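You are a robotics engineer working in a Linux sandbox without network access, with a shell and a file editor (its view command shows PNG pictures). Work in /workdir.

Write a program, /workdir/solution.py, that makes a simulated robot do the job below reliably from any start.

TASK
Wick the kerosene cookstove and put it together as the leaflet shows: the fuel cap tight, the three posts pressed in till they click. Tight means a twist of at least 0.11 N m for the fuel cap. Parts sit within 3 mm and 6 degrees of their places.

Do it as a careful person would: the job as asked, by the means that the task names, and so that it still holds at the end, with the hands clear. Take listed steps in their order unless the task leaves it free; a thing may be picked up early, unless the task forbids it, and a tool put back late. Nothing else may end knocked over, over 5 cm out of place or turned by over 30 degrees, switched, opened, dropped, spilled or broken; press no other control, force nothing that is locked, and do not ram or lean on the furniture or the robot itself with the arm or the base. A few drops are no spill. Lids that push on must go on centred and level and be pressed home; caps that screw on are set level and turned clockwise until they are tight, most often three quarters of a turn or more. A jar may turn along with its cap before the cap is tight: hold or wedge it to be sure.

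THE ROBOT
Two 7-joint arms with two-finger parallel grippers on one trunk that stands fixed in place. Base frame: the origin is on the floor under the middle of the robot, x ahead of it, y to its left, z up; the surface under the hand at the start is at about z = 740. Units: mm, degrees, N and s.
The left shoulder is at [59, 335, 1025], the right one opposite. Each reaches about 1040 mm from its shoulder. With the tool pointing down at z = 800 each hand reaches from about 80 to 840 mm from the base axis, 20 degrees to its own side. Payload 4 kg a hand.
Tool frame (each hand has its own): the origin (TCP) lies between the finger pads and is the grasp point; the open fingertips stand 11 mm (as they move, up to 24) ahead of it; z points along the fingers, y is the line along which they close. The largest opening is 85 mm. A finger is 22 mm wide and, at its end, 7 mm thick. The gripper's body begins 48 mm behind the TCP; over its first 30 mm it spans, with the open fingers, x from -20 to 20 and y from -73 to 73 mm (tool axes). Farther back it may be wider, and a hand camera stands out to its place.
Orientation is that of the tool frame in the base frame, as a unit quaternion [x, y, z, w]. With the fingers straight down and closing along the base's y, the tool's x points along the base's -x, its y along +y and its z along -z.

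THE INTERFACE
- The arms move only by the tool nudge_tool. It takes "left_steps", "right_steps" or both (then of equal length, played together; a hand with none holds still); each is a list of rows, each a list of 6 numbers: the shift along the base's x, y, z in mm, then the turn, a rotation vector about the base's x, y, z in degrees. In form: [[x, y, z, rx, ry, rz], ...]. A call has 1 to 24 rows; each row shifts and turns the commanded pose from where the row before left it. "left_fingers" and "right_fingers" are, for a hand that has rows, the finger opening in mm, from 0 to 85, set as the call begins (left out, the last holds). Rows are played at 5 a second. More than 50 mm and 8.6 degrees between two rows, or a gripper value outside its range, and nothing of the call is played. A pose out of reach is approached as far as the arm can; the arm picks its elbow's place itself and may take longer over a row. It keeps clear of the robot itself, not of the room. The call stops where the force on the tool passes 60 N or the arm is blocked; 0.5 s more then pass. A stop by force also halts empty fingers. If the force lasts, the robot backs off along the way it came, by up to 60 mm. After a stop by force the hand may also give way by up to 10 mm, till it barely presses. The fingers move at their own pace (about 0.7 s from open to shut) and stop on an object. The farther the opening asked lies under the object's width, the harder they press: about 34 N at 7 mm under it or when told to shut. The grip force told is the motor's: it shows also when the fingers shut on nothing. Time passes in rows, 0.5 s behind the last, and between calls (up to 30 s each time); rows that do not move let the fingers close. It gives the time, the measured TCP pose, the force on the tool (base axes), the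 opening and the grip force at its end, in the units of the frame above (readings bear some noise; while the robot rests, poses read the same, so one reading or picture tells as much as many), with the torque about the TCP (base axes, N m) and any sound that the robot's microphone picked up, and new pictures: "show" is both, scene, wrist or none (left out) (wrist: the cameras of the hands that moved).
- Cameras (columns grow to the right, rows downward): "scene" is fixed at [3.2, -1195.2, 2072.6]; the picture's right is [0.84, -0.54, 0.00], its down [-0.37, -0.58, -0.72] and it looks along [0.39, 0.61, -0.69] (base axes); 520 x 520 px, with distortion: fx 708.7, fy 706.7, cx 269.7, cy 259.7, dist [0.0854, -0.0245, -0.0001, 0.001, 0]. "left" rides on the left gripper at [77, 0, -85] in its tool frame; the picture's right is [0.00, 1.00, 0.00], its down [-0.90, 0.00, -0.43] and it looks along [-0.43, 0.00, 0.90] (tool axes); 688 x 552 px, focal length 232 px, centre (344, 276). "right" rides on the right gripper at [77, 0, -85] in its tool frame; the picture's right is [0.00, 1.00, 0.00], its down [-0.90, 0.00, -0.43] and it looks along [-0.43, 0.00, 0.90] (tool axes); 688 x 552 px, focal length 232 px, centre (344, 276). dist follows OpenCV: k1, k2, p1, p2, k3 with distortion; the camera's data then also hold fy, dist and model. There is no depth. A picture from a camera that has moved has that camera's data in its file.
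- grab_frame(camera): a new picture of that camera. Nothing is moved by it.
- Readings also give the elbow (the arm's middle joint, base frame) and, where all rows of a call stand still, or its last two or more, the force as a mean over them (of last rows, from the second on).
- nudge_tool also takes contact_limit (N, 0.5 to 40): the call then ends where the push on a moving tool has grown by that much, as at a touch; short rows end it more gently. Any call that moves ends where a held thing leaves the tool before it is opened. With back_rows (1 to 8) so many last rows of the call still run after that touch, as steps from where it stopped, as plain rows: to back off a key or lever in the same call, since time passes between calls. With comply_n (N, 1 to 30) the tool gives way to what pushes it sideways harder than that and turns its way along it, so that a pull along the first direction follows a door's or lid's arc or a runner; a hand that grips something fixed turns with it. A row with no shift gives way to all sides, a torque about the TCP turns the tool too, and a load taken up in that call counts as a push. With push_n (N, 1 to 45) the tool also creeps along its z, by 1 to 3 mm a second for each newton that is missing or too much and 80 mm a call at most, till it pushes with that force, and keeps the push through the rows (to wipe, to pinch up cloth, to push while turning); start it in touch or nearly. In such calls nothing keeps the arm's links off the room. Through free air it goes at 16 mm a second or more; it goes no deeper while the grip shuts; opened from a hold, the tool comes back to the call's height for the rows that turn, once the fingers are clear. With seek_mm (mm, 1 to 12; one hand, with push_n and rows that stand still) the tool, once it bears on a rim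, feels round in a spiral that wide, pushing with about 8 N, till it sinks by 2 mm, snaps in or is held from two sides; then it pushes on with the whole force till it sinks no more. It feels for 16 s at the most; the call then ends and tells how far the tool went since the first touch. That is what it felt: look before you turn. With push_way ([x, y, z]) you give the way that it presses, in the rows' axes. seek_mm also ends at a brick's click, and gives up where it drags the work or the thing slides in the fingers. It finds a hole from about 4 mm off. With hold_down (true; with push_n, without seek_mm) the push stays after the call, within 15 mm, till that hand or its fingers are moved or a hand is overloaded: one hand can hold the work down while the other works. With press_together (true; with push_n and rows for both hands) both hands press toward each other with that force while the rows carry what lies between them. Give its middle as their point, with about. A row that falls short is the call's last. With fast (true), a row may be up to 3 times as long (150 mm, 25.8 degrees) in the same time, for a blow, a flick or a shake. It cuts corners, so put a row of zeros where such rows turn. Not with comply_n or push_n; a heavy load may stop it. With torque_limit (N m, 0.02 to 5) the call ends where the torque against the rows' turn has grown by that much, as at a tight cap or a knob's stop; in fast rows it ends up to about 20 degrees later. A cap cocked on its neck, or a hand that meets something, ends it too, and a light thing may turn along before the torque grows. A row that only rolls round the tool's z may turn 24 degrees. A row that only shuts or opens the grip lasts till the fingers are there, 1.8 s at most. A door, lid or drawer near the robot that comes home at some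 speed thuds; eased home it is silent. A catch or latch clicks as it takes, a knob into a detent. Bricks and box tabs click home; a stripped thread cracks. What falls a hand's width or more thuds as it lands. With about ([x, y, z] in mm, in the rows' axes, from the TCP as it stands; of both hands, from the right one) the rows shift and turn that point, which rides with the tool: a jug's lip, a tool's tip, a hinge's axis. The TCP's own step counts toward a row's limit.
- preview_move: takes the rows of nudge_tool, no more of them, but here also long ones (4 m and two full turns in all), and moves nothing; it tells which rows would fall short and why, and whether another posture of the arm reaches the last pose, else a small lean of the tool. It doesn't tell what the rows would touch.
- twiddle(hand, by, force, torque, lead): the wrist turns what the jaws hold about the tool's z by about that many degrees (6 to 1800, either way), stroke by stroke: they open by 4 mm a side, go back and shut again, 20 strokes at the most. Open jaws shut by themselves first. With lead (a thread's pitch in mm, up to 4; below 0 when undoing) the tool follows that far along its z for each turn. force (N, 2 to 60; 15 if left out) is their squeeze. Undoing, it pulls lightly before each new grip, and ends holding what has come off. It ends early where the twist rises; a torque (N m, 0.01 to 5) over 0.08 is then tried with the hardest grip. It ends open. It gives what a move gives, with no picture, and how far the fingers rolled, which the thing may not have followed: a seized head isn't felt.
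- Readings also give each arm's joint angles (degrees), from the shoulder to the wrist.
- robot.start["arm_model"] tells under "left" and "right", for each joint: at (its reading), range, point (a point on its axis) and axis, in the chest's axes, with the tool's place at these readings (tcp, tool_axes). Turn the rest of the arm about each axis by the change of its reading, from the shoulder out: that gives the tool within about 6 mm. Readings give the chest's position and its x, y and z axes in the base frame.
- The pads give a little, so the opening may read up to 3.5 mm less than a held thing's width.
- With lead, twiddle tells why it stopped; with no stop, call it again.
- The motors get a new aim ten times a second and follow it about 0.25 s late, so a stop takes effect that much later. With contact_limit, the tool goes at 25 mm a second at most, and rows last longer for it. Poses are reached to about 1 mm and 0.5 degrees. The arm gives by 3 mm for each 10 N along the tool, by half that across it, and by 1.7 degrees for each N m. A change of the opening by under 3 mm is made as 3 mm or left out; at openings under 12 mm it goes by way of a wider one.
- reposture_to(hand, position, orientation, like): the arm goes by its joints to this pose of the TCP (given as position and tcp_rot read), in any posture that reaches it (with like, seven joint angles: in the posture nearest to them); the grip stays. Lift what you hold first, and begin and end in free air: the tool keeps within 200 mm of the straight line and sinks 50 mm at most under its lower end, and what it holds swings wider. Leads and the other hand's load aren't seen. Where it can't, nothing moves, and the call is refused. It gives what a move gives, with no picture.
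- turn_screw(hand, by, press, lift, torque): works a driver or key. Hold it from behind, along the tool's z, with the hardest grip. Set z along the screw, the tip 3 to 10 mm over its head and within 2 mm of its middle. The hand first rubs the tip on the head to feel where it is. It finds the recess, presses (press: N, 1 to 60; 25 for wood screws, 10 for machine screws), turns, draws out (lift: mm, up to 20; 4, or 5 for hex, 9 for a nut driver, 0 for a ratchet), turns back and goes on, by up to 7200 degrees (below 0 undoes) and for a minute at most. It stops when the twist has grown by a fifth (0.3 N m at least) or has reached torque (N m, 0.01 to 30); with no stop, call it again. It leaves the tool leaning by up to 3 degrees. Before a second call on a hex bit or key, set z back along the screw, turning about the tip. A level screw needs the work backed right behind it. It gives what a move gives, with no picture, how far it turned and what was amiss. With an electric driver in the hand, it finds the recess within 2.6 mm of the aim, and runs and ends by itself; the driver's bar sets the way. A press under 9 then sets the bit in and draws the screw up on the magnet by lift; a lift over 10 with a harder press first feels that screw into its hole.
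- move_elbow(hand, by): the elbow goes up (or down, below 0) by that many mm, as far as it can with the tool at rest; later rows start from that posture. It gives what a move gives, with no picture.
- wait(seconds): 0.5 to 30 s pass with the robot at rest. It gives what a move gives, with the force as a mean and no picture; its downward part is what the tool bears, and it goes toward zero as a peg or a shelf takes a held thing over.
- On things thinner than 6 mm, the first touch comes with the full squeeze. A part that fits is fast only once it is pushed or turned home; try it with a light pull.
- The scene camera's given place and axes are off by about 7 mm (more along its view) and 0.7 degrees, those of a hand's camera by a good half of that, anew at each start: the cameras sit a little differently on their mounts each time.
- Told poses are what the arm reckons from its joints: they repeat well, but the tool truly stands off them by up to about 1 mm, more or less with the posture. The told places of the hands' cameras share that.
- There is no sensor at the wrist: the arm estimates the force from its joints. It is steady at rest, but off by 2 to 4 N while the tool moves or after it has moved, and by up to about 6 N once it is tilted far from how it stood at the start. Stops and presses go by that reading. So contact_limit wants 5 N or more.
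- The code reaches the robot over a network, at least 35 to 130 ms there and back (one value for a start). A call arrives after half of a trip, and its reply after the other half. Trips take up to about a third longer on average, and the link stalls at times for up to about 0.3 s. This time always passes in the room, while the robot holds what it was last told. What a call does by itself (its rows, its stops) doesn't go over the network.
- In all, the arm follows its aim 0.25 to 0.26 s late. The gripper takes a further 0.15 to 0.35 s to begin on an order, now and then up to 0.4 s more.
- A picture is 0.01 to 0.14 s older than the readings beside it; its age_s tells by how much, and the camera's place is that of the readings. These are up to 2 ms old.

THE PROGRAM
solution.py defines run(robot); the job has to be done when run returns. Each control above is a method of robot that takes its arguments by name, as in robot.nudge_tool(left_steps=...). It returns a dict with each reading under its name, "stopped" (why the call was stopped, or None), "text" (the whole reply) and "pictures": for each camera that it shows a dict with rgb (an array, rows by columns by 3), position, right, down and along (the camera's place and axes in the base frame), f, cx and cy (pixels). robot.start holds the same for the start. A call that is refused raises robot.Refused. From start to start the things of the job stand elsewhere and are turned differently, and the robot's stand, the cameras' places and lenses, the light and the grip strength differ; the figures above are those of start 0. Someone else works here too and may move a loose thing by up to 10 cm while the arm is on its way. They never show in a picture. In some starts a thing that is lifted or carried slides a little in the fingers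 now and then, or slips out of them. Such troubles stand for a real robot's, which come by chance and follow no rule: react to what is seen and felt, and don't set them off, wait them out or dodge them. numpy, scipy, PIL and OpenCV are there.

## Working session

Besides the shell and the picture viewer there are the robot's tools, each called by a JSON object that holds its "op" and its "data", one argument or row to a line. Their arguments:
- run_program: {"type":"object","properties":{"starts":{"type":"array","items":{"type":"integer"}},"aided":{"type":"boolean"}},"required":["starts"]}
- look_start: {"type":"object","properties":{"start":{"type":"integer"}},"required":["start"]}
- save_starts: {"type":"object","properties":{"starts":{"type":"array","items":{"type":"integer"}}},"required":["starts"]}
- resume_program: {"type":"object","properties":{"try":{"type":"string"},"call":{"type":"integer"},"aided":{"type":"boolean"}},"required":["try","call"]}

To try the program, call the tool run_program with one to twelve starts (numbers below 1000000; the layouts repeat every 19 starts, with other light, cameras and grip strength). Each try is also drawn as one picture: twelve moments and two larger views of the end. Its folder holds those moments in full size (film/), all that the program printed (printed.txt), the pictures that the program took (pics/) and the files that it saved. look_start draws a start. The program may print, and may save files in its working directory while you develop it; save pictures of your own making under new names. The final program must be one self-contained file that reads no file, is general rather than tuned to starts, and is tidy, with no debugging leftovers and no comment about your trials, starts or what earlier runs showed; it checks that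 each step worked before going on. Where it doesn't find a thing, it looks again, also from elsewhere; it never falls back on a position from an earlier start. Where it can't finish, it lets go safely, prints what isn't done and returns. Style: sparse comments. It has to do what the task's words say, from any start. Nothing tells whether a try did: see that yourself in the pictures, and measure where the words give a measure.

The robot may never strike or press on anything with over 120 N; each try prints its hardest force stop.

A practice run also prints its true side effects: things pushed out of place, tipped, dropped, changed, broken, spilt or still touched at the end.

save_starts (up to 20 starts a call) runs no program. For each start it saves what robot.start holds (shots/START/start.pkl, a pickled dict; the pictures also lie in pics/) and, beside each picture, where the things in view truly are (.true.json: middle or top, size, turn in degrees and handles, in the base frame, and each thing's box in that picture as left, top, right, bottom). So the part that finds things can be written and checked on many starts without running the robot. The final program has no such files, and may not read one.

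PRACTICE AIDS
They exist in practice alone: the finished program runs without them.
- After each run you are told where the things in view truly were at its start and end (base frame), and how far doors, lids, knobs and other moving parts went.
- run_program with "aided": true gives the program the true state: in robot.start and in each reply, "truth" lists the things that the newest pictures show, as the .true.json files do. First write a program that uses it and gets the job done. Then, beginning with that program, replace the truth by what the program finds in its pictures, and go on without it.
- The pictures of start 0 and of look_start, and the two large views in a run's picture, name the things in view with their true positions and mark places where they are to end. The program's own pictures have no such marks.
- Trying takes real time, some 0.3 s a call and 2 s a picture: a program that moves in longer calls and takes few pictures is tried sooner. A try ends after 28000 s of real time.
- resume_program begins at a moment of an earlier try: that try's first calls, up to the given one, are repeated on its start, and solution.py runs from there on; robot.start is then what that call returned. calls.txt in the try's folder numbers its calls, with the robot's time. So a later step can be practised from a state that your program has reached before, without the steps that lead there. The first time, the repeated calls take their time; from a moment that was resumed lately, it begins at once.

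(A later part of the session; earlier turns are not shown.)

```bash
cd /workdir; ls; wc -l src/*; cat build.sh; cat src/g_job.py
```

```text
build.sh
c9.pkl
c9l.pkl
c9r.pkl
calls.sh
dr.py
ed.py
fit0.py
fit1.py
geo.py
kin.py
lg.sh
lib0.py
lib1.py
m.py
mont.py
mounts.pkl
o0.txt
o1.txt
o_042_start223.txt
o_042_start3.txt
o_043_start1.txt
o_043_start2.txt
o_043_start4.txt
o_043_start7.txt
off.py
p2.py
p3.py
pics
prof.py
runs
shots
solution.py
solution_v6_final.py
solution_v7_final.py
solution_v8a.py
solution_v9.py
src
src_v3
src_v4
src_v5
src_v6
src_v7
src_v8a
start0
t1.py
t10.py
t11.py
t12.py
t13.py
t14.py
t15.py
t16.py
t2.py
t20.py
t21.py
t22.py
t23.py
t24.py
t25.py
t26.py
t27.py
t28.py
t29.py
t3.py
t30.py
t31.py
t32.py
t33.py
t34.py
t35.py
t36.py
t37.py
t38.py
t39.py
t4.py
t40.py
t41.py
t42.py
t43.py
t44.py
t45.py
t46.py
t47.py
t48.py
t49.py
t5.py
t50.py
t51.py
t52.py
t6.py
t7.py
t8.py
t9.py
tr.py
tw.py
v
vw.py
x_alarm.py
x_cap.py
x_drop.py
x_flip.py
x_hdr.py
x_lean.py
x_pdrop.py
x_press.py
x_probe.py
x_stop.py
x_survey.py
x_unw.py
x_wdrop.py
x_wdrop2.py
x_wdrop3.py
x_wdrop4.py
  283 src/a_geom.py
  200 src/b_view.py
  214 src/c_find.py
  206 src/d_arm.py
  228 src/e_bench.py
  211 src/f_plan.py
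  486 src/g_job.py
   17 src/h_run.py
   40 src/z_dev.py
 1885 total
#!/bin/bash
# build.sh [extra dev files]; no args = final (dev(...) lines stripped)
cd /workdir
if [ $# -eq 0 ]; then cat src/[a-y]_*.py | sed '/^\s*dev(/d' > solution.py; else (cat src/[a-y]_*.py | sed 's/^    except Exception as reason:/    except (Trouble, Hopeless) as reason:/'; cat src/z_dev.py $(for f in "$@"; do [ -f $f ] && echo $f; done)) > solution.py; fi
python -c "import ast;ast.parse(open('solution.py').read())" && wc -l solution.py


# ---------------------------------------------------------------- the job

# A seat's place on the stove, how deep its part goes in, and how far short of that it may come to bear.
Seat = namedtuple("Seat", "shape place depth slack")
STEPS = ([Seat(CAP, NECK - UP * 5, 6, 1.8)]
         + [Seat(WICK, (*TUBES[k, :2], TANK_TOP), 35, 15) for k in (0, 7, 1, 6, 2, 5, 3, 4)]
         + [Seat(NARROW, UP * PLATE_TOP, 28, 3.2), Seat(SPREADER, UP * (PLATE_TOP + 63), 8, 3.5),
            Seat(WIDE, UP * PLATE_TOP, 75, 3.2), Seat(CASING, UP * PLATE_TOP, 82, 3.2)]
         + [Seat(POST, (*socket[:2], TANK_TOP), 18, 12) for socket in SOCKETS]
         + [Seat(RING, UP * (TANK_TOP + POST_SHOULDER), 12, 5)])
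SEARCH_ORDER = (CASING, RING, WIDE, NARROW, SPREADER, CAP, WICK, POST)
NEAR_HOPS = HEXAGON * 2
FAR_HOPS = polar(4, [0, 180, 45, 225, 90, 270, 135, 315])
# How far a part may slide along and turn about the tool's axes in the fingers.
PLAY = {CAP: (1.5, 0.3, 2, 0, 0, 0), SPREADER: (1.5, 0.3, 2, 0, 0, 0), NARROW: (3, 0.7, 3, 0, 3, 0),
        **dict.fromkeys((WIDE, CASING, RING), (3, 0.7, 3, 3, 3, 0))}
TOUCH, FIRST_PUSH = 7.0, 24.0


def is_tight(torques, idle, twist=0.28):
    """Asks for well over the 0.11 N m of the task, since torques are only estimated from the joints."""
    return sum(torque - idle > twist for torque in torques[-5:]) >= 3


class Job:
    def __init__(self, robot):
        self.rig = Rig(robot)
        self.arms = tuple(self.rig.arms.values())
        self.bench, self.last_seen, self.failed, self.stove_checked = None, {}, [], False
        self.stoves = {}  # the stove's pose as each arm reckons it

    def planner(self, thing):
        return Planner(self.bench, self.arms, thing, self.failed)

    # -------- getting about

    def travel(self, arm, goal, fingers=None):
        """Goes straight up, over everything, and straight down to goal."""
        if goal is not self.bench.parking[arm.side]:
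            self.park(*(other for other in self.arms if other is not arm))
        riding, ceiling = riding_points(arm.opening, arm.load), self.bench.ceiling()

        def clear(tool):
            if not arm.load:
                return tool
            return raised(tool, riding, self.bench.ceiling(tool(arm.load.pose.p), arm.load.shape.radius + ELBOW_ROOM))

        start = clear(arm.pose)
        if not arm.at(arm.aloft(start, ceiling), 3, 2):
            arm.follow(start, arm.aloft(start, ceiling))
        arm.fly(clear(goal), ceiling, fingers)
        if not arm.at(goal, 1, 0.5):
            arm.follow(clear(goal), goal)

    def park(self, *arms):
        for arm in arms:
            if not arm.at(self.bench.parking[arm.side], 15, 8):
                self.travel(arm, self.bench.parking[arm.side])

    # -------- looking

    def find_stove(self, arm, middle):
        """Looks down on where the stove seems to be, then from further back and from the sides."""
        for shift in ((0, 0, 0), (-120, 0, 0), (-80, 150, 0), (-80, -150, 0)):
            burner = Pose(middle + shift + UP * PLATE_TOP, tool_axes(arm.heading_to(middle), 25))
            arm.fly(back(burner, 230), 0)
            views = [arm.view()]
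            found = fit_stove(spot_stove(views)[0], views)
            if found.support > 0.25:
                return Pose((*found.pose.p[:2], BOARD_Z), found.pose.R)
        raise Hopeless("the stove is not to be seen")

    def survey(self):
        """Finds the stove, calibrates both hand cameras on it and finds the parts."""
        pictures = self.rig.reading["pictures"]
        middle, _ = spot_stove([View(pictures["scene"])] + [View(pictures[arm.side], arm) for arm in self.arms])
        self.arms[1].fly(parking("right", middle), 0)
        stove, views = self.find_stove(self.arms[0], middle), []
        for arm in self.arms:
            burner, close = Pose(stove.p + UP * PLATE_TOP, tool_axes(arm.heading_to(stove.p), 25)), []
            for distance, roll in ((230, 0), (230, 80), (115, 80), (115, -80), (115, 0)):
                arm.fly(back(burner, distance) @ spin(roll), 0)
                close.append(arm.view())
            self.stoves[arm] = stove = calibrate(arm, stove, close)
            dev('cal', arm.side, fmt(stove), np.round([support(STOVE, stove, [v])[0] for v in close], 2))
            arm.follow(arm.pose + UP * 100)
            views += close[:1] + self.sweep(arm, self.survey_spots(arm))
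            arm.fly(parking(arm.side, stove.p), 0)
        self.bench = Bench(stove, views)
        edges = EdgeMap(views, stove.p[:2] + (-330, -600), stove.p[:2] + (300, 560))
        for shape in SEARCH_ORDER:
            self.bench.search(shape, edges)
        for shape in SEARCH_ORDER:
            self.look_for(shape)

    def survey_spots(self, arm):
        spots = np.array([(-30, -200, 0), (-30, -400, 0), (-200, -400, 0), (-200, -200, 0)])
        return self.stoves[arm].p + spots * MIRROR[arm.side]

    def sweep(self, arm, spots, height=1050):
        views = []
        for x, y, _ in spots:
            arm.fly(Pose((x, y, height), tool_axes(0, np.interp(x, (450, 650), (12, 22)))), 0, 85)
            views.append(arm.view())
        return views

    def look_for(self, shape):
        """Searches for missing parts of the shape round where one was last seen, then everywhere."""
        stove = self.bench.stove.pose.p
        rounds = [self.last_seen.get(shape, stove) + (-30, 0, 0) + polar(75, [45, 135, 225, 315])]
        rounds += [self.survey_spots(arm) for arm in self.arms]
        rounds += [stove + polar(150, [80, 180, 280]) + (-100, 0, 0)]
        rounds += [stove + polar(90, [0, 120, 240]) + (90, y, 0) for y in (-420, 330)]
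        for spots in rounds:
            if not self.bench.missing(shape):
                return
            spots = np.clip(spots, (400, stove[1] - 520, 0), (stove[0] + 110, stove[1] + 420, 0))
            middle = spots.mean(0)
            arm = self.arms[int(middle[1] < stove[1])]
            height = max(1020, self.bench.ceiling() + 75)
            self.travel(arm, Pose((*spots[0, :2], height), tool_axes(0, 22)), 85)
            edges = EdgeMap(self.sweep(arm, spots, height), middle[:2] - 260, middle[:2] + 260, height - 30)
            self.bench.search(shape, edges, aloft=True)

    def look_again(self, thing, view):
        """Refines the thing's pose from close by; forgets a thing that is not where it was."""
        shape = STANDS[thing.shape] if self.bench.in_holder(thing) else thing.shape
        view.screens = self.bench.screens(thing.middle, but=thing)
        older = [] if is_level(thing.pose) and shape is not POST else thing.views
        found = refit(shape, thing.pose, [view] + older)
        if older:
            # The older views may be off as a whole, above all those of the other arm.
            found = fit(shape, found.pose, [view], (2, 2, 0, 0, 0, 0), (5, 3, 2, 1.5), view.camera.R)
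        share = support(shape, found.pose, [view])[0]
        dev('again', shape.name, f'{share:.2f}', (found.pose.p - thing.pose.p).round(1), versus(thing.shape, found.pose))
        if shape is thing.shape:
            there = share > 0.3 and colour_fits(shape, found.pose, [view])
        else:
            there = is_filled(HOLDERS[thing.shape], thing.pose, [view])
        if not there:
            self.bench.forget(thing)
            raise Trouble(f"the {thing.shape.name} is not where it was")
        # A standing post mirrors its surroundings, so that one view places it worse than several did.
        if shape is not STANDS[POST]:
            thing.pose = found.pose

    def check_load(self, arm, view):
        """Measures how the part lies in the fingers. Rods hang straight, and the camera sees them end on."""
        shape, pose, _ = arm.load
        tool = arm.pose
        dev('load', shape.name, 'nominal', versus(shape, tool @ pose))
        if shape in PLAY:
            view.screens = self.bench.screens(tool(pose.p))
            found = fit_shaken(shape, tool @ pose, view, PLAY[shape], tool.R, tool(UP * (tip_reach(arm.opening) - 6)))
            dev('  fit', f'{found.support:.2f}/{found.count}', versus(shape, found.pose))
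            if found.support > 0.42:
                arm.load = arm.load._replace(pose=tool.inv @ found.pose)

    def check_stove(self, arm, view):
        """Makes sure that the stove under the held part stands where it stood; else finds it anew."""
        stove = self.stoves[arm]
        view.screens = self.bench.screens(stove.p) + [(arm.load.shape, arm.pose @ arm.load.pose)]
        found = fit(STOVE, stove, [view], (2, 2, 0, 0, 0, 0), (4, 3, 2, 1.5))
        dev('stove', f'{found.support:.2f}/{found.count}', (found.pose.p - stove.p).round(1))
        checked, self.stove_checked = self.stove_checked, False
        hidden = found.count < 25 or angle(view.camera.p - stove(UP * PLATE_TOP), UP) > 55
        if checked or hidden or found.support > 0.3 and norm(found.pose.p - stove.p) < 2.5:
            return
        self.let_go()
        self.travel(arm, Pose(stove.p + (-70, 0, 280), tool_axes(arm.heading_to(stove.p), 25)), 85)
        view = arm.view()
        rough = Pose(spot_stove([view])[0], stove.R)
        view.screens = [(thing.shape, rough @ stove.inv @ thing.pose) for thing in self.bench.things if thing.fitted]
        found = best_fit(STOVE, [rough @ spin(a) for a in range(-45, 46, 15)], [view], (9, 9, 0, 0, 0, 9))
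        if found.support < 0.25:
            raise Hopeless("the stove is no longer to be seen")
        if norm(found.pose(NECK) - stove(NECK)) > 2:
            change = found.pose @ stove.inv
            self.stoves = {other: change @ pose for other, pose in self.stoves.items()}
            for thing in self.bench.things:
                if thing.fitted or thing is self.bench.stove:
                    thing.pose = change @ thing.pose
        self.stove_checked = True
        raise Trouble("the stove did not show at its place")

    def sits(self, thing, view, fallen):
        """Whether the picture shows the part in its seat."""
        view.screens = self.bench.screens(thing.middle, but=thing)
        if thing.shape is WICK:
            return is_plugged(thing.pose(UP * (TUBES[0, 2] - TANK_TOP)), [view])
        found = fit(thing.shape, thing.pose, [view], (2, 2, 2, 2, 2, 0), (4, 3, 2, 1.5))
        off = found.pose(thing.shape.middle) - thing.middle
        dev('seated', f'{found.support:.2f}/{found.count}', off.round(1), round(found.pose.tilt, 1), versus(thing.shape, thing.pose))
        off, tilt = norm(off * (1, 1, 0.6)), found.pose.tilt
        return off < 3 and tilt < 4 and found.support > (0.41 if fallen else 0.29) + 0.02 * (off + tilt)

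    def check_seat(self, arm, thing, fallen):
        """Looks at a part that was let go, if need be twice. One that sits askew is loose again."""
        if self.sits(thing, arm.view(), fallen):
            return
        arm.follow(arm.aloft(back(arm.pose + UP * 20, 35), 0))
        view = arm.view()
        if self.sits(thing, view, fallen):
            return
        found = fit_shaken(thing.shape, thing.pose + UP * 4, view, (5, 5, 5, 7, 7, 0), np.eye(3), thing.middle)
        self.last_seen[thing.shape] = thing.middle
        thing.pose, thing.fitted = found.pose, False
        if thing.shape is WICK or found.support < 0.42:
            self.bench.things.remove(thing)
        raise Trouble(f"the {thing.shape.name} does not sit in its place")

    # -------- handling

    def reach(self, arm, tool, hops):
        """Brings the open fingers to the pose; where they bear on something, they hop round till they get there."""
        distance = LOOK_BACK - 8
        for goal in (tool + hop for hop in hops):
            arm.follow(back(goal, distance))
            arm.settle(back(goal, distance))
            if arm.follow(goal, stride=4, contact_limit=TOUCH) or arm.at(goal, 2.5, 2):
                arm.settle(goal)
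                return True
            distance = norm(arm.pose.p - goal.p) + 5
            dev('reach', (arm.pose.p - tool.p).round(1))
        return False

    def pick(self, thing, move):
        arm, grasp = move.arm, move.grasp
        hold = thing.pose.inv @ move.pick @ grasp.pose
        self.last_seen[thing.shape] = thing.middle
        self.travel(arm, back(thing.pose @ hold), grasp.opening)
        self.look_again(thing, arm.view())
        # Lit from above, a wick seems to lie higher than it does.
        tool = thing.pose @ hold - UP * 2 * (thing.shape is WICK and thing.is_askew)
        if self.reach(arm, tool, 0.6 * NEAR_HOPS if thing.shape is WICK else NEAR_HOPS[:1]):
            arm.grip(0)
        if arm.opening < 1 or abs(arm.opening - grasp.width) > 3:
            self.bench.forget(thing)
            self.withdraw(arm, grasp.opening)
            raise Trouble(f"the fingers missed the {thing.shape.name}")
        self.bench.things.remove(thing)
        arm.load = Load(thing.shape, grasp.pose.inv, grasp)

    def withdraw(self, arm, opening):
        arm.load = None
        arm.grip(opening)
        arm.follow(arm.aim + UP * 25, stride=10)
        arm.follow(arm.aim + UP * 40)

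    def lower(self, arm, pose, seat):
        """Brings the held part down to pose; where it bears on a rim, it hops round till it goes in."""
        tool, height = pose @ arm.load.pose.inv, seat.depth + 4
        ahead = spin(bearing(cross(tool.R[:, 1], UP)))
        # A part that bears a little high wherever it hops has sunk in the fingers.
        for hop, sunk in [(hop, 0) for hop in NEAR_HOPS] + [(hop, 5) for hop in (*NEAR_HOPS, *FAR_HOPS)]:
            goal = tool + ahead(hop)
            if arm.follow(goal + UP * height, stride=3, contact_limit=TOUCH):
                arm.settle(goal + UP * height)
                if height < 40 or arm.follow(goal + UP * 12, stride=3.5, contact_limit=TOUCH):
                    arm.follow(goal - UP * 3, stride=2, contact_limit=TOUCH)
            height = arm.pose.p[2] - tool.p[2]
            dev('lower', seat.shape.name, hop.round(1), (arm.pose.p - tool.p).round(1))
            if height < min(seat.slack + sunk, max(seat.depth - 3, seat.slack + 1)):
                return
            height += 4
            arm.follow(arm.pose + UP * 5)
        raise Trouble(f"the {seat.shape.name} does not go in")

    def push_straight(self, arm, tool, force):
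        """Pushes down till it clicks or the force is reached. The arm yields aslant, so each step steers it back."""
        for _ in range(14):
            if "snap" in self.rig.sounds or arm.read("ft_force")[2] > force or arm.pose.p[2] < tool.p[2] - 6:
                break
            if not arm.play([(*(tool.p - arm.pose.p)[:2], -3.5, *rotvec(tool.R @ arm.pose.R.T))]):
                break
        arm.follow(arm.pose)
        return "snap" in self.rig.sounds

    def press_post(self, arm, pose):
        """Presses the held post home; one that asks for more than the grip's friction, by its shoulder."""
        grasp = arm.load.grasp
        if self.push_straight(arm, pose @ grasp.pose, FIRST_PUSH):
            return
        arm.load = None
        for shift in (0, 1, -1):
            tool = pose @ on_shoulder(grasp).pose @ Pose(Y * shift)
            arm.grip(released(grasp))
            arm.follow(tool + UP * 4)
            arm.grip(8)
            arm.follow(tool, stride=2)
            arm.grip(0)
            if arm.opening < 2:
                self.withdraw(arm, grasp.opening)
                self.last_seen[POST] = pose.p
                raise Trouble("the stove post has fallen over")
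            if self.push_straight(arm, tool, 40):
                return
        self.withdraw(arm, grasp.opening)
        self.bench.things.append(Thing(POST, pose))
        raise Hopeless("a post does not click")

    def screw_cap(self, cap):
        """Turns the cap in short strokes, which keep the fingers off the burner plate, till it bears the twist."""
        def tool(arm, roll):
            return self.stoves[arm] @ Pose(NECK + UP * (tip_reach(30) - 4), tool_axes(roll, 0))

        arm = min(self.arms, key=lambda arm: strain(arm.side, back(tool(arm, 0))))

        def torque():
            return arm.read("ft_torque")[2]

        def regrip():
            arm.grip(37)
            arm.follow(tool(arm, 40))
            arm.settle(tool(arm, 40))
            idle.append(torque())
            arm.grip(0)
            if abs(arm.opening - 30) > 3:
                self.withdraw(arm, 37)
                self.bench.things.remove(cap)
                raise Trouble("the fuel cap is not on its neck")

        self.travel(arm, back(tool(arm, 0), 30), 42)
        arm.follow(tool(arm, 0), stride=4, contact_limit=TOUCH)
        idle, tight = [], False
        for _ in range(24):
            regrip()
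            if arm.play([(0, 0, -0.2, 0, 0, -13.3)] * 6, torque_limit=0.42) and torque() < np.median(idle) + 0.27:
                idle.append(torque())
                continue
            # A stop by torque turns the cap back a little, so the last bit goes in measured steps.
            regrip()
            torques = []
            while len(torques) < 26 and not is_tight(torques, np.median(idle)):
                arm.play([(0, 0, 0, 0, 0, -3), np.zeros(6), np.zeros(6)])
                torques.append(torque())
            arm.play([np.zeros(6)] * 5, 37)
            tight = is_tight(torques, np.median(idle)) and is_tight(torques, torque(), 0.2)
            dev('twists', len(idle), round(np.median(idle), 2), np.round(torques[-8:], 2), torque(), tight)
            if tight:
                break
        self.withdraw(arm, 37)
        home = self.stoves[arm] @ Pose(NECK - UP * 12)
        found = fit(CAP, home, [arm.view()], (0.5, 0.5, 4, 0, 0, 0), (4, 3, 2, 1.5))
        dev('cap', f'{found.support:.2f}', (found.pose.p - home.p).round(1), versus(CAP, found.pose))
        cap.pose = home
        if not tight or found.support > 0.35 and found.pose.p[2] > home.p[2] + 3.3:
            raise Hopeless("the fuel cap does not screw down tight")

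    def carry(self, arm, pose, seat):
        self.travel(arm, (pose + UP * (seat.depth + 18)) @ arm.load.grasp.pose)
        view = arm.view()
        self.check_load(arm, view)
        self.check_stove(arm, view)
        self.rig.sounds = ""
        self.lower(arm, pose, seat)

    def install(self, thing, move, seat):
        arm, shape, fallen = move.arm, thing.shape, False
        self.pick(thing, move)
        pose = self.stoves[arm] @ self.bench.stove.pose.inv @ move.put
        try:
            self.carry(arm, pose, seat)
            if shape is POST:
                self.press_post(arm, pose)
        except Slipped:
            # What slips out right over its seat has most likely fallen into it.
            if norm((arm.pose.p - pose(move.grasp.pose.p))[:2]) > 25:
                raise
            if shape is POST:
                self.bench.things.append(Thing(POST, pose))
                raise
            fallen = True
        self.withdraw(arm, released(move.grasp))
        fitted = Thing(shape, pose, fitted=True)
        self.bench.things.append(fitted)
        if shape is not POST:
            self.check_seat(arm, fitted, fallen)
        if shape is CAP:
            self.screw_cap(fitted)

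    def rests_for(self, thing):
        """Where the thing may be stood: a rod in a holder, anything else on a free spot."""
        if thing.shape in HOLDERS:
            return [holder.pose for holder in self.bench.empty_holders(thing.shape)]
        return [Pose(spot) for spot in self.bench.free_spots(thing)]

    def shift(self, thing, move):
        self.pick(thing, move)
        self.put_down(move.arm, move.put)

    def put_down(self, arm, pose):
        shape, _, grasp = arm.load
        depth = HOLDERS[shape].height if shape in HOLDERS else 0
        self.travel(arm, pose @ grasp.pose + UP * (depth + 25))
        self.check_load(arm, arm.view())
        self.lower(arm, pose, Seat(shape, None, depth + 4, 12))
        self.last_seen[shape] = pose.p
        if round(pose.tilt) in RESTS.get(STANDS.get(shape), ()) + RESTS[shape]:
            self.bench.things.append(Thing(shape, pose))
        self.withdraw(arm, grasp.opening)

    def standing_up(self, thing, targets):
        """The best move to one of the targets, or None. The lie of an askew wick is too uncertain for that."""
        return None if thing.shape is WICK and thing.is_askew else self.planner(thing).move(targets)

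    def better_pose(self, thing, target):
        """The best move to a pose that is easier to work from, or None."""
        rests = self.rests_for(thing)
        move = self.standing_up(thing, rests)
        if move or thing.shape is RING or thing.pose.tilt < 60 and thing.shape is not WICK:
            return move
        if thing.shape is SPREADER:
            return self.planner(thing).tipping()
        return self.planner(thing).laying(rests if thing.shape in HOLDERS else [target])

    def detour(self, thing, target):
        """The thing to shift first and its move: this one to a better pose, or a neighbour out of the way."""
        move = self.better_pose(thing, target)
        if move:
            return thing, move
        loose = [other for other in self.bench.things if other.shape in GRASPS and other.shape not in HOLDERS
                 and not other.fitted and other is not thing]
        for other in sorted(loose, key=lambda other: norm(other.middle - thing.middle))[:3]:
            self.bench.things.remove(other)
            helps = self.better_pose(thing, target)
            self.bench.things.append(other)
            move = helps and self.planner(other).move(self.rests_for(other))
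            if move:
                return other, move
        self.bench.forget(thing)
        raise Trouble(f"the {thing.shape.name} is out of reach")

    def candidates(self, shape, target):
        """The loose parts of the shape, the handiest first; what lies on the stove has to go before all others."""
        things = sorted(self.bench.all(shape),
                        key=lambda thing: (thing.pose.tilt > 5, thing.pose.p[0] + norm(thing.pose.p - target.p)))
        if not things:
            raise Hopeless(f"the {shape.name} is not to be found")
        return [thing for thing in things if self.bench.on_stove(thing)] or things

    def do(self, seat):
        """Gets one part into its seat."""
        shape = lost = seat.shape
        for _ in range(14):
            move, target = None, self.bench.stove.pose @ Pose(seat.place)
            try:
                self.let_go()
                for kind in dict.fromkeys((lost, shape)):
                    self.look_for(kind)
                for thing in self.candidates(shape, target):
                    move = self.standing_up(thing, [target])
                    dev('plan', shape.name, move and (move.arm.side, round(float(move.cost), 1), round(180 - move.grasp.pose.tilt)), fmt(thing.pose))
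                    if move:
                        return self.install(thing, move, seat)
                thing, move = self.detour(thing, target)
                dev('detour', thing.shape.name, move.arm.side, round(float(move.cost), 1), fmt(move.put))
                self.shift(thing, move)
            except Trouble as trouble:
                print(f"{trouble}; trying again")
                self.failed += [move] if move else []
                if isinstance(trouble, Slipped):
                    lost, self.last_seen[trouble.shape] = trouble.shape, trouble.place
        raise Hopeless(f"the {shape.name} is not in its place")

    def let_go(self):
        """Sets down whatever a hand still holds: neatly if it can, else just as it is held."""
        for arm in (arm for arm in self.arms if arm.load):
            thing = Thing(arm.load.shape, arm.pose @ arm.load.pose)
            put = self.planner(thing).putting(arm, self.rests_for(thing))
            with suppress(Trouble):
                if put:
                    self.put_down(arm, put)
                    # A cap that would not go on may be upside down, so it has to be found afresh.
                    if thing.shape is CAP:
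                        self.bench.things.remove(*self.bench.all(CAP))
            if arm.load:
                spot, opening = self.bench.free_spots(thing)[0], arm.load.grasp.opening
                tool = arm.pose + (spot - thing.middle) * (1, 1, 0)
                tool = raised(tool - UP * 1000, riding_points(arm.opening, arm.load), spot[2])
                self.travel(arm, tool + UP * 25)
                arm.follow(tool, stride=3, contact_limit=TOUCH)
                self.last_seen[thing.shape] = spot
                self.withdraw(arm, opening)
```

```bash
cd /workdir; cat src/d_arm.py src/h_run.py; cat x_alarm.py
```

```text
# ---------------------------------------------------------------- the arms

SHOULDER = np.array([60, -330, 1025.0])
UPPER_ARM, FOREARM, WRIST_TO_TCP = 420.8, 314.3, 309.4
MIRROR = {"left": np.array([1, -1.0, 1]), "right": np.ones(3)}
DOWN = tool_axes(0, 0)

# What a hand holds, with its pose in the tool frame.
Load = namedtuple("Load", "shape pose grasp")


def riding_points(opening, load):
    return np.concatenate([hand_points(opening)] + ([load.pose(load.shape.skin[::5])] if load else []))


def raised(tool, points, ceiling):
    """The tool, lifted as far as needed for the points that ride with it to be over the ceiling."""
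    return tool + UP * max(0, ceiling - tool(points)[:, 2].min())


def wrapped(degrees):
    return (degrees + 180) % 360 - 180


def joint_angles(side, tool):
    """The posture with the elbow at its highest, or None out of reach."""
    p, x, z = np.array([tool.p, tool.R[:, 0], tool.axis]) * MIRROR[side]
    wrist = p - WRIST_TO_TCP * z - SHOULDER
    span = norm(wrist)
    if not 270 < span < 722:
        return None
    aim = wrist / span
    cos = (UPPER_ARM ** 2 + span ** 2 - FOREARM ** 2) / (2 * UPPER_ARM * span)
    upper = aim * cos + unit(UP - aim * aim[2]) * np.sqrt(1 - cos ** 2)
    fore = (wrist - UPPER_ARM * upper) / FOREARM
    hinge, knuckle = unit(cross(UP, aim)), unit(cross(fore, z))

    def between(a, b, axis):
        return np.degrees(np.arctan2(cross(a, b) @ axis, a @ b))

    return np.array([bearing(aim), between(UP, upper, hinge), 0, between(upper, fore, hinge),
                     -between(hinge, knuckle, fore), between(fore, z, knuckle), -between(cross(z, knuckle), x, z)])


def strain(side, tool):
    """0 for an easy posture, about 1 near a limit or a singularity, infinite beyond."""
    q = joint_angles(side, tool)
    if q is None:
        return np.inf
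    shares = np.clip([(65 - q[3]) / 38, (q[3] - 115) / 22, (45 - q[5]) / 27, (q[5] - 95) / 17,
                      (abs(q[4]) - 60) / 70, (abs(q[6]) - 70) / 85], 0, None)
    return np.inf if shares.max() > 1 else float(shares @ shares)


class Rig:
    """The robot with its newest readings."""

    def __init__(self, robot):
        self.robot, self.reading, self.sounds = robot, dict(robot.start), ""
        self.arms = {side: Arm(self, side) for side in SIDES}

    def call(self, name, **arguments):
        try:
            reply = getattr(self.robot, name)(**arguments)
        except self.robot.Refused as refusal:
            raise Trouble(f"a call was refused ({refusal})") from refusal
        self.reading.update(reply)
        self.sounds += str(reply.get("heard", ""))
        return reply


class Arm:
    def __init__(self, rig, side):
        self.rig, self.side, self.load = rig, side, None
        self.shoulder = SHOULDER * MIRROR[side]
        self.aim = self.pose
        self.mount = self.pose.inv @ View(rig.reading["pictures"][side]).told

    def read(self, name):
        return np.array(self.rig.reading[f"{self.side}_{name}"], float)

    @property
    def pose(self):
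        return Pose(self.read("position"), Rotation.from_quat(self.read("tcp_rot")).as_matrix())

    @property
    def opening(self):
        return float(self.read("opening"))

    def heading_to(self, point):
        return bearing(point - self.shoulder)

    def view(self):
        return View(self.rig.call("grab_frame", camera=self.side)["pictures"][self.side], self)

    def play(self, rows, fingers=None, **options):
        """Tells whether the rows ran to their end, and keeps track of the commanded pose."""
        if fingers is not None:
            options[f"{self.side}_fingers"] = float(np.clip(fingers, 0, 85))
        rows = np.array(rows, float)
        for chunk in np.split(rows, range(24, len(rows), 24)):
            stopped = self.rig.call("nudge_tool", **{f"{self.side}_steps": chunk.tolist()}, **options)["stopped"]
            for row in chunk:
                self.aim = Pose(self.aim.p + row[:3], turn(row[3:]) @ self.aim.R)
            dev('aim', (self.pose.p - self.aim.p).round(1), rotvec(self.pose.R @ self.aim.R.T).round(1), quiet=True)
            if stopped or "push_n" in options:
                self.aim = self.pose
            elif chunk.any() and self.at(self.aim, 2.5, 2):
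                self.aim = self.aim.toward(self.pose, 0.35)
            if self.load and self.opening < max(1.0, self.load.grasp.width - 5):
                shape, self.load = self.load.shape, None
                raise Slipped(f"the {shape.name} slipped out of the hand", shape, self.pose.p)
            if stopped:
                return False
        return True

    def grip(self, opening):
        return self.play([np.zeros(6)], opening)

    def follow(self, *poses, stride=40, **options):
        """Moves in straight lines through the poses."""
        rows, last = [], self.aim
        for pose in poses:
            step = np.r_[pose.p - last.p, rotvec(pose.R @ last.R.T)]
            count = int(max(norm(step[:3]) / stride, norm(step[3:]) / 7.5)) + 1
            rows += [step / count] * count
            last = pose
        return self.play(rows, **options)

    def at(self, pose, distance, degrees):
        return norm(self.pose.p - pose.p) < distance and norm(rotvec(pose.R @ self.pose.R.T)) < degrees

    def settle(self, pose):
        for _ in range(2):
            if not self.at(pose, 0.8, 0.4):
                self.follow(pose)

    def arc(self, goal):
        """Poses on the straight way to goal, rolling the way round that the last joint allows."""
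        def split(tool):
            swing = rotvec(along(tool.p, -tool.axis).R)
            return swing, bearing(turn(-swing) @ tool.R[:, 0])

        start, sign = self.pose, MIRROR[self.side][1]
        (swing0, roll0), (swing1, roll1) = split(start), split(goal)
        near0 = self.heading_to(start.p) + sign * self.read("joint angles")[6]
        near1 = self.heading_to(goal.p) + sign * joint_angles(self.side, goal)[6]
        roll0, roll1 = near0 + wrapped(roll0 - near0), near1 + wrapped(roll1 - near1)
        count = int(max(norm(goal.p - start.p) / 38, np.hypot(norm(swing1 - swing0), roll1 - roll0) / 7)) + 1
        return [Pose(start.p + s * (goal.p - start.p),
                     turn(swing0 + s * (swing1 - swing0)) @ turn(UP * (roll0 + s * (roll1 - roll0))) @ DOWN)
                for s in np.arange(1, count + 1) / count]

    def raise_elbow(self):
        q = joint_angles(self.side, self.pose)
        if q is not None and SHOULDER[2] + UPPER_ARM * np.cos(np.radians(q[1])) > self.read("elbow")[2] + 12:
            self.rig.call("move_elbow", hand=self.side, by=300)

    def aloft(self, tool, ceiling):
        """The pose, lifted over the ceiling and leaning outward as far as it takes to be in reach there."""
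        hinge, riding = unit(cross(tool.p - self.shoulder, UP)), riding_points(self.opening, self.load)
        for lean in range(0, 61, 4):
            pose = raised(tool.turned(hinge * lean, tool.p), riding, ceiling)
            q = joint_angles(self.side, pose)
            if q is not None and q[3] > 27:
                return pose
        raise Trouble("a pose is out of reach")

    def glide(self, goal, ceiling, fingers=None):
        """Goes to goal without sinking under the ceiling. Tells whether it got there, in the planned posture."""
        self.follow(*(self.aloft(pose, ceiling) for pose in self.arc(goal)), fingers=fingers)
        self.raise_elbow()
        if not self.at(goal, 8, 3):
            self.follow(goal)
        astray = np.abs(self.read("joint angles") - joint_angles(self.side, goal))[[3, 5, 6]].max() > 70
        return self.at(goal, 8, 3) and not astray

    @property
    def is_backward(self):
        """An arm that is turned back to front would run into its first joint's end."""
        q = self.read("joint angles")
        return abs(q[0]) > (70 if q[1] < 0 else 110)

    def unwind(self, ceiling):
        """Swings the elbow out and draws the hand in: raising the elbow there turns the first joint forward."""
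        drop = self.read("elbow")[2] - SHOULDER[2] - 330
        if self.is_backward and drop > 10:
            self.rig.call("move_elbow", hand=self.side, by=-float(drop))
        home = self.aloft(Pose(self.shoulder + (210, 0, 100), DOWN), ceiling)
        if not self.glide(home, ceiling):
            with suppress(Trouble):
                self.rig.call("reposture_to", hand=self.side, position=home.p.tolist(),
                              orientation=Rotation.from_matrix(home.R).as_quat().tolist(),
                              like=joint_angles(self.side, home).tolist())
            self.aim = self.pose

    def fly(self, goal, ceiling, fingers=None):
        """Goes to the pose over goal."""
        goal = self.aloft(goal, ceiling)
        if self.is_backward or not self.glide(goal, ceiling, fingers):
            self.unwind(ceiling)
            self.glide(goal, ceiling, fingers)
        if not self.at(goal, 8, 3):
            raise Trouble(f"the {self.side} arm did not get where it should")


def run(robot):
    job, todo = Job(robot), list(STEPS)
    try:
        job.survey()
        while todo:
            job.do(todo[0])
            todo.pop(0)
    except Exception as reason:
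        print(f"Stopped: {reason}. Not done: {', '.join(seat.shape.name for seat in todo)}.")
    if job.bench:
        try:
            job.let_go()
            job.park(*job.arms)
        except Exception as reason:
            print(f"The hands are not parked: {reason}.")


_check = Job.check_stove; _ONCE = [1]
def _alarm(self, arm, view):
    if arm.load.shape is RING and _ONCE[0]:
        _ONCE[0] = 0; dev('ALARM'); self.let_go(); raise Trouble('alarm')
    return _check(self, arm, view)
Job.check_stove = _alarm
_glide = Arm.glide
def _devglide(self, goal, ceiling, fingers=None):
    dev('glide to', fmt(goal), 'ceil', round(ceiling), joint_angles(self.side, goal).round(), quiet=True); ok = _glide(self, goal, ceiling, fingers)
    dev('glide', ok, quiet=ok); return ok
Arm.glide = _devglide
def run(robot):
    job = Job(robot); job.survey()
    try:
        for seat in STEPS[9:10] + STEPS[12:]: job.do(seat)
    except Hopeless as e: print('HOPELESS', e)
    job.let_go(); job.park(*job.arms)
```

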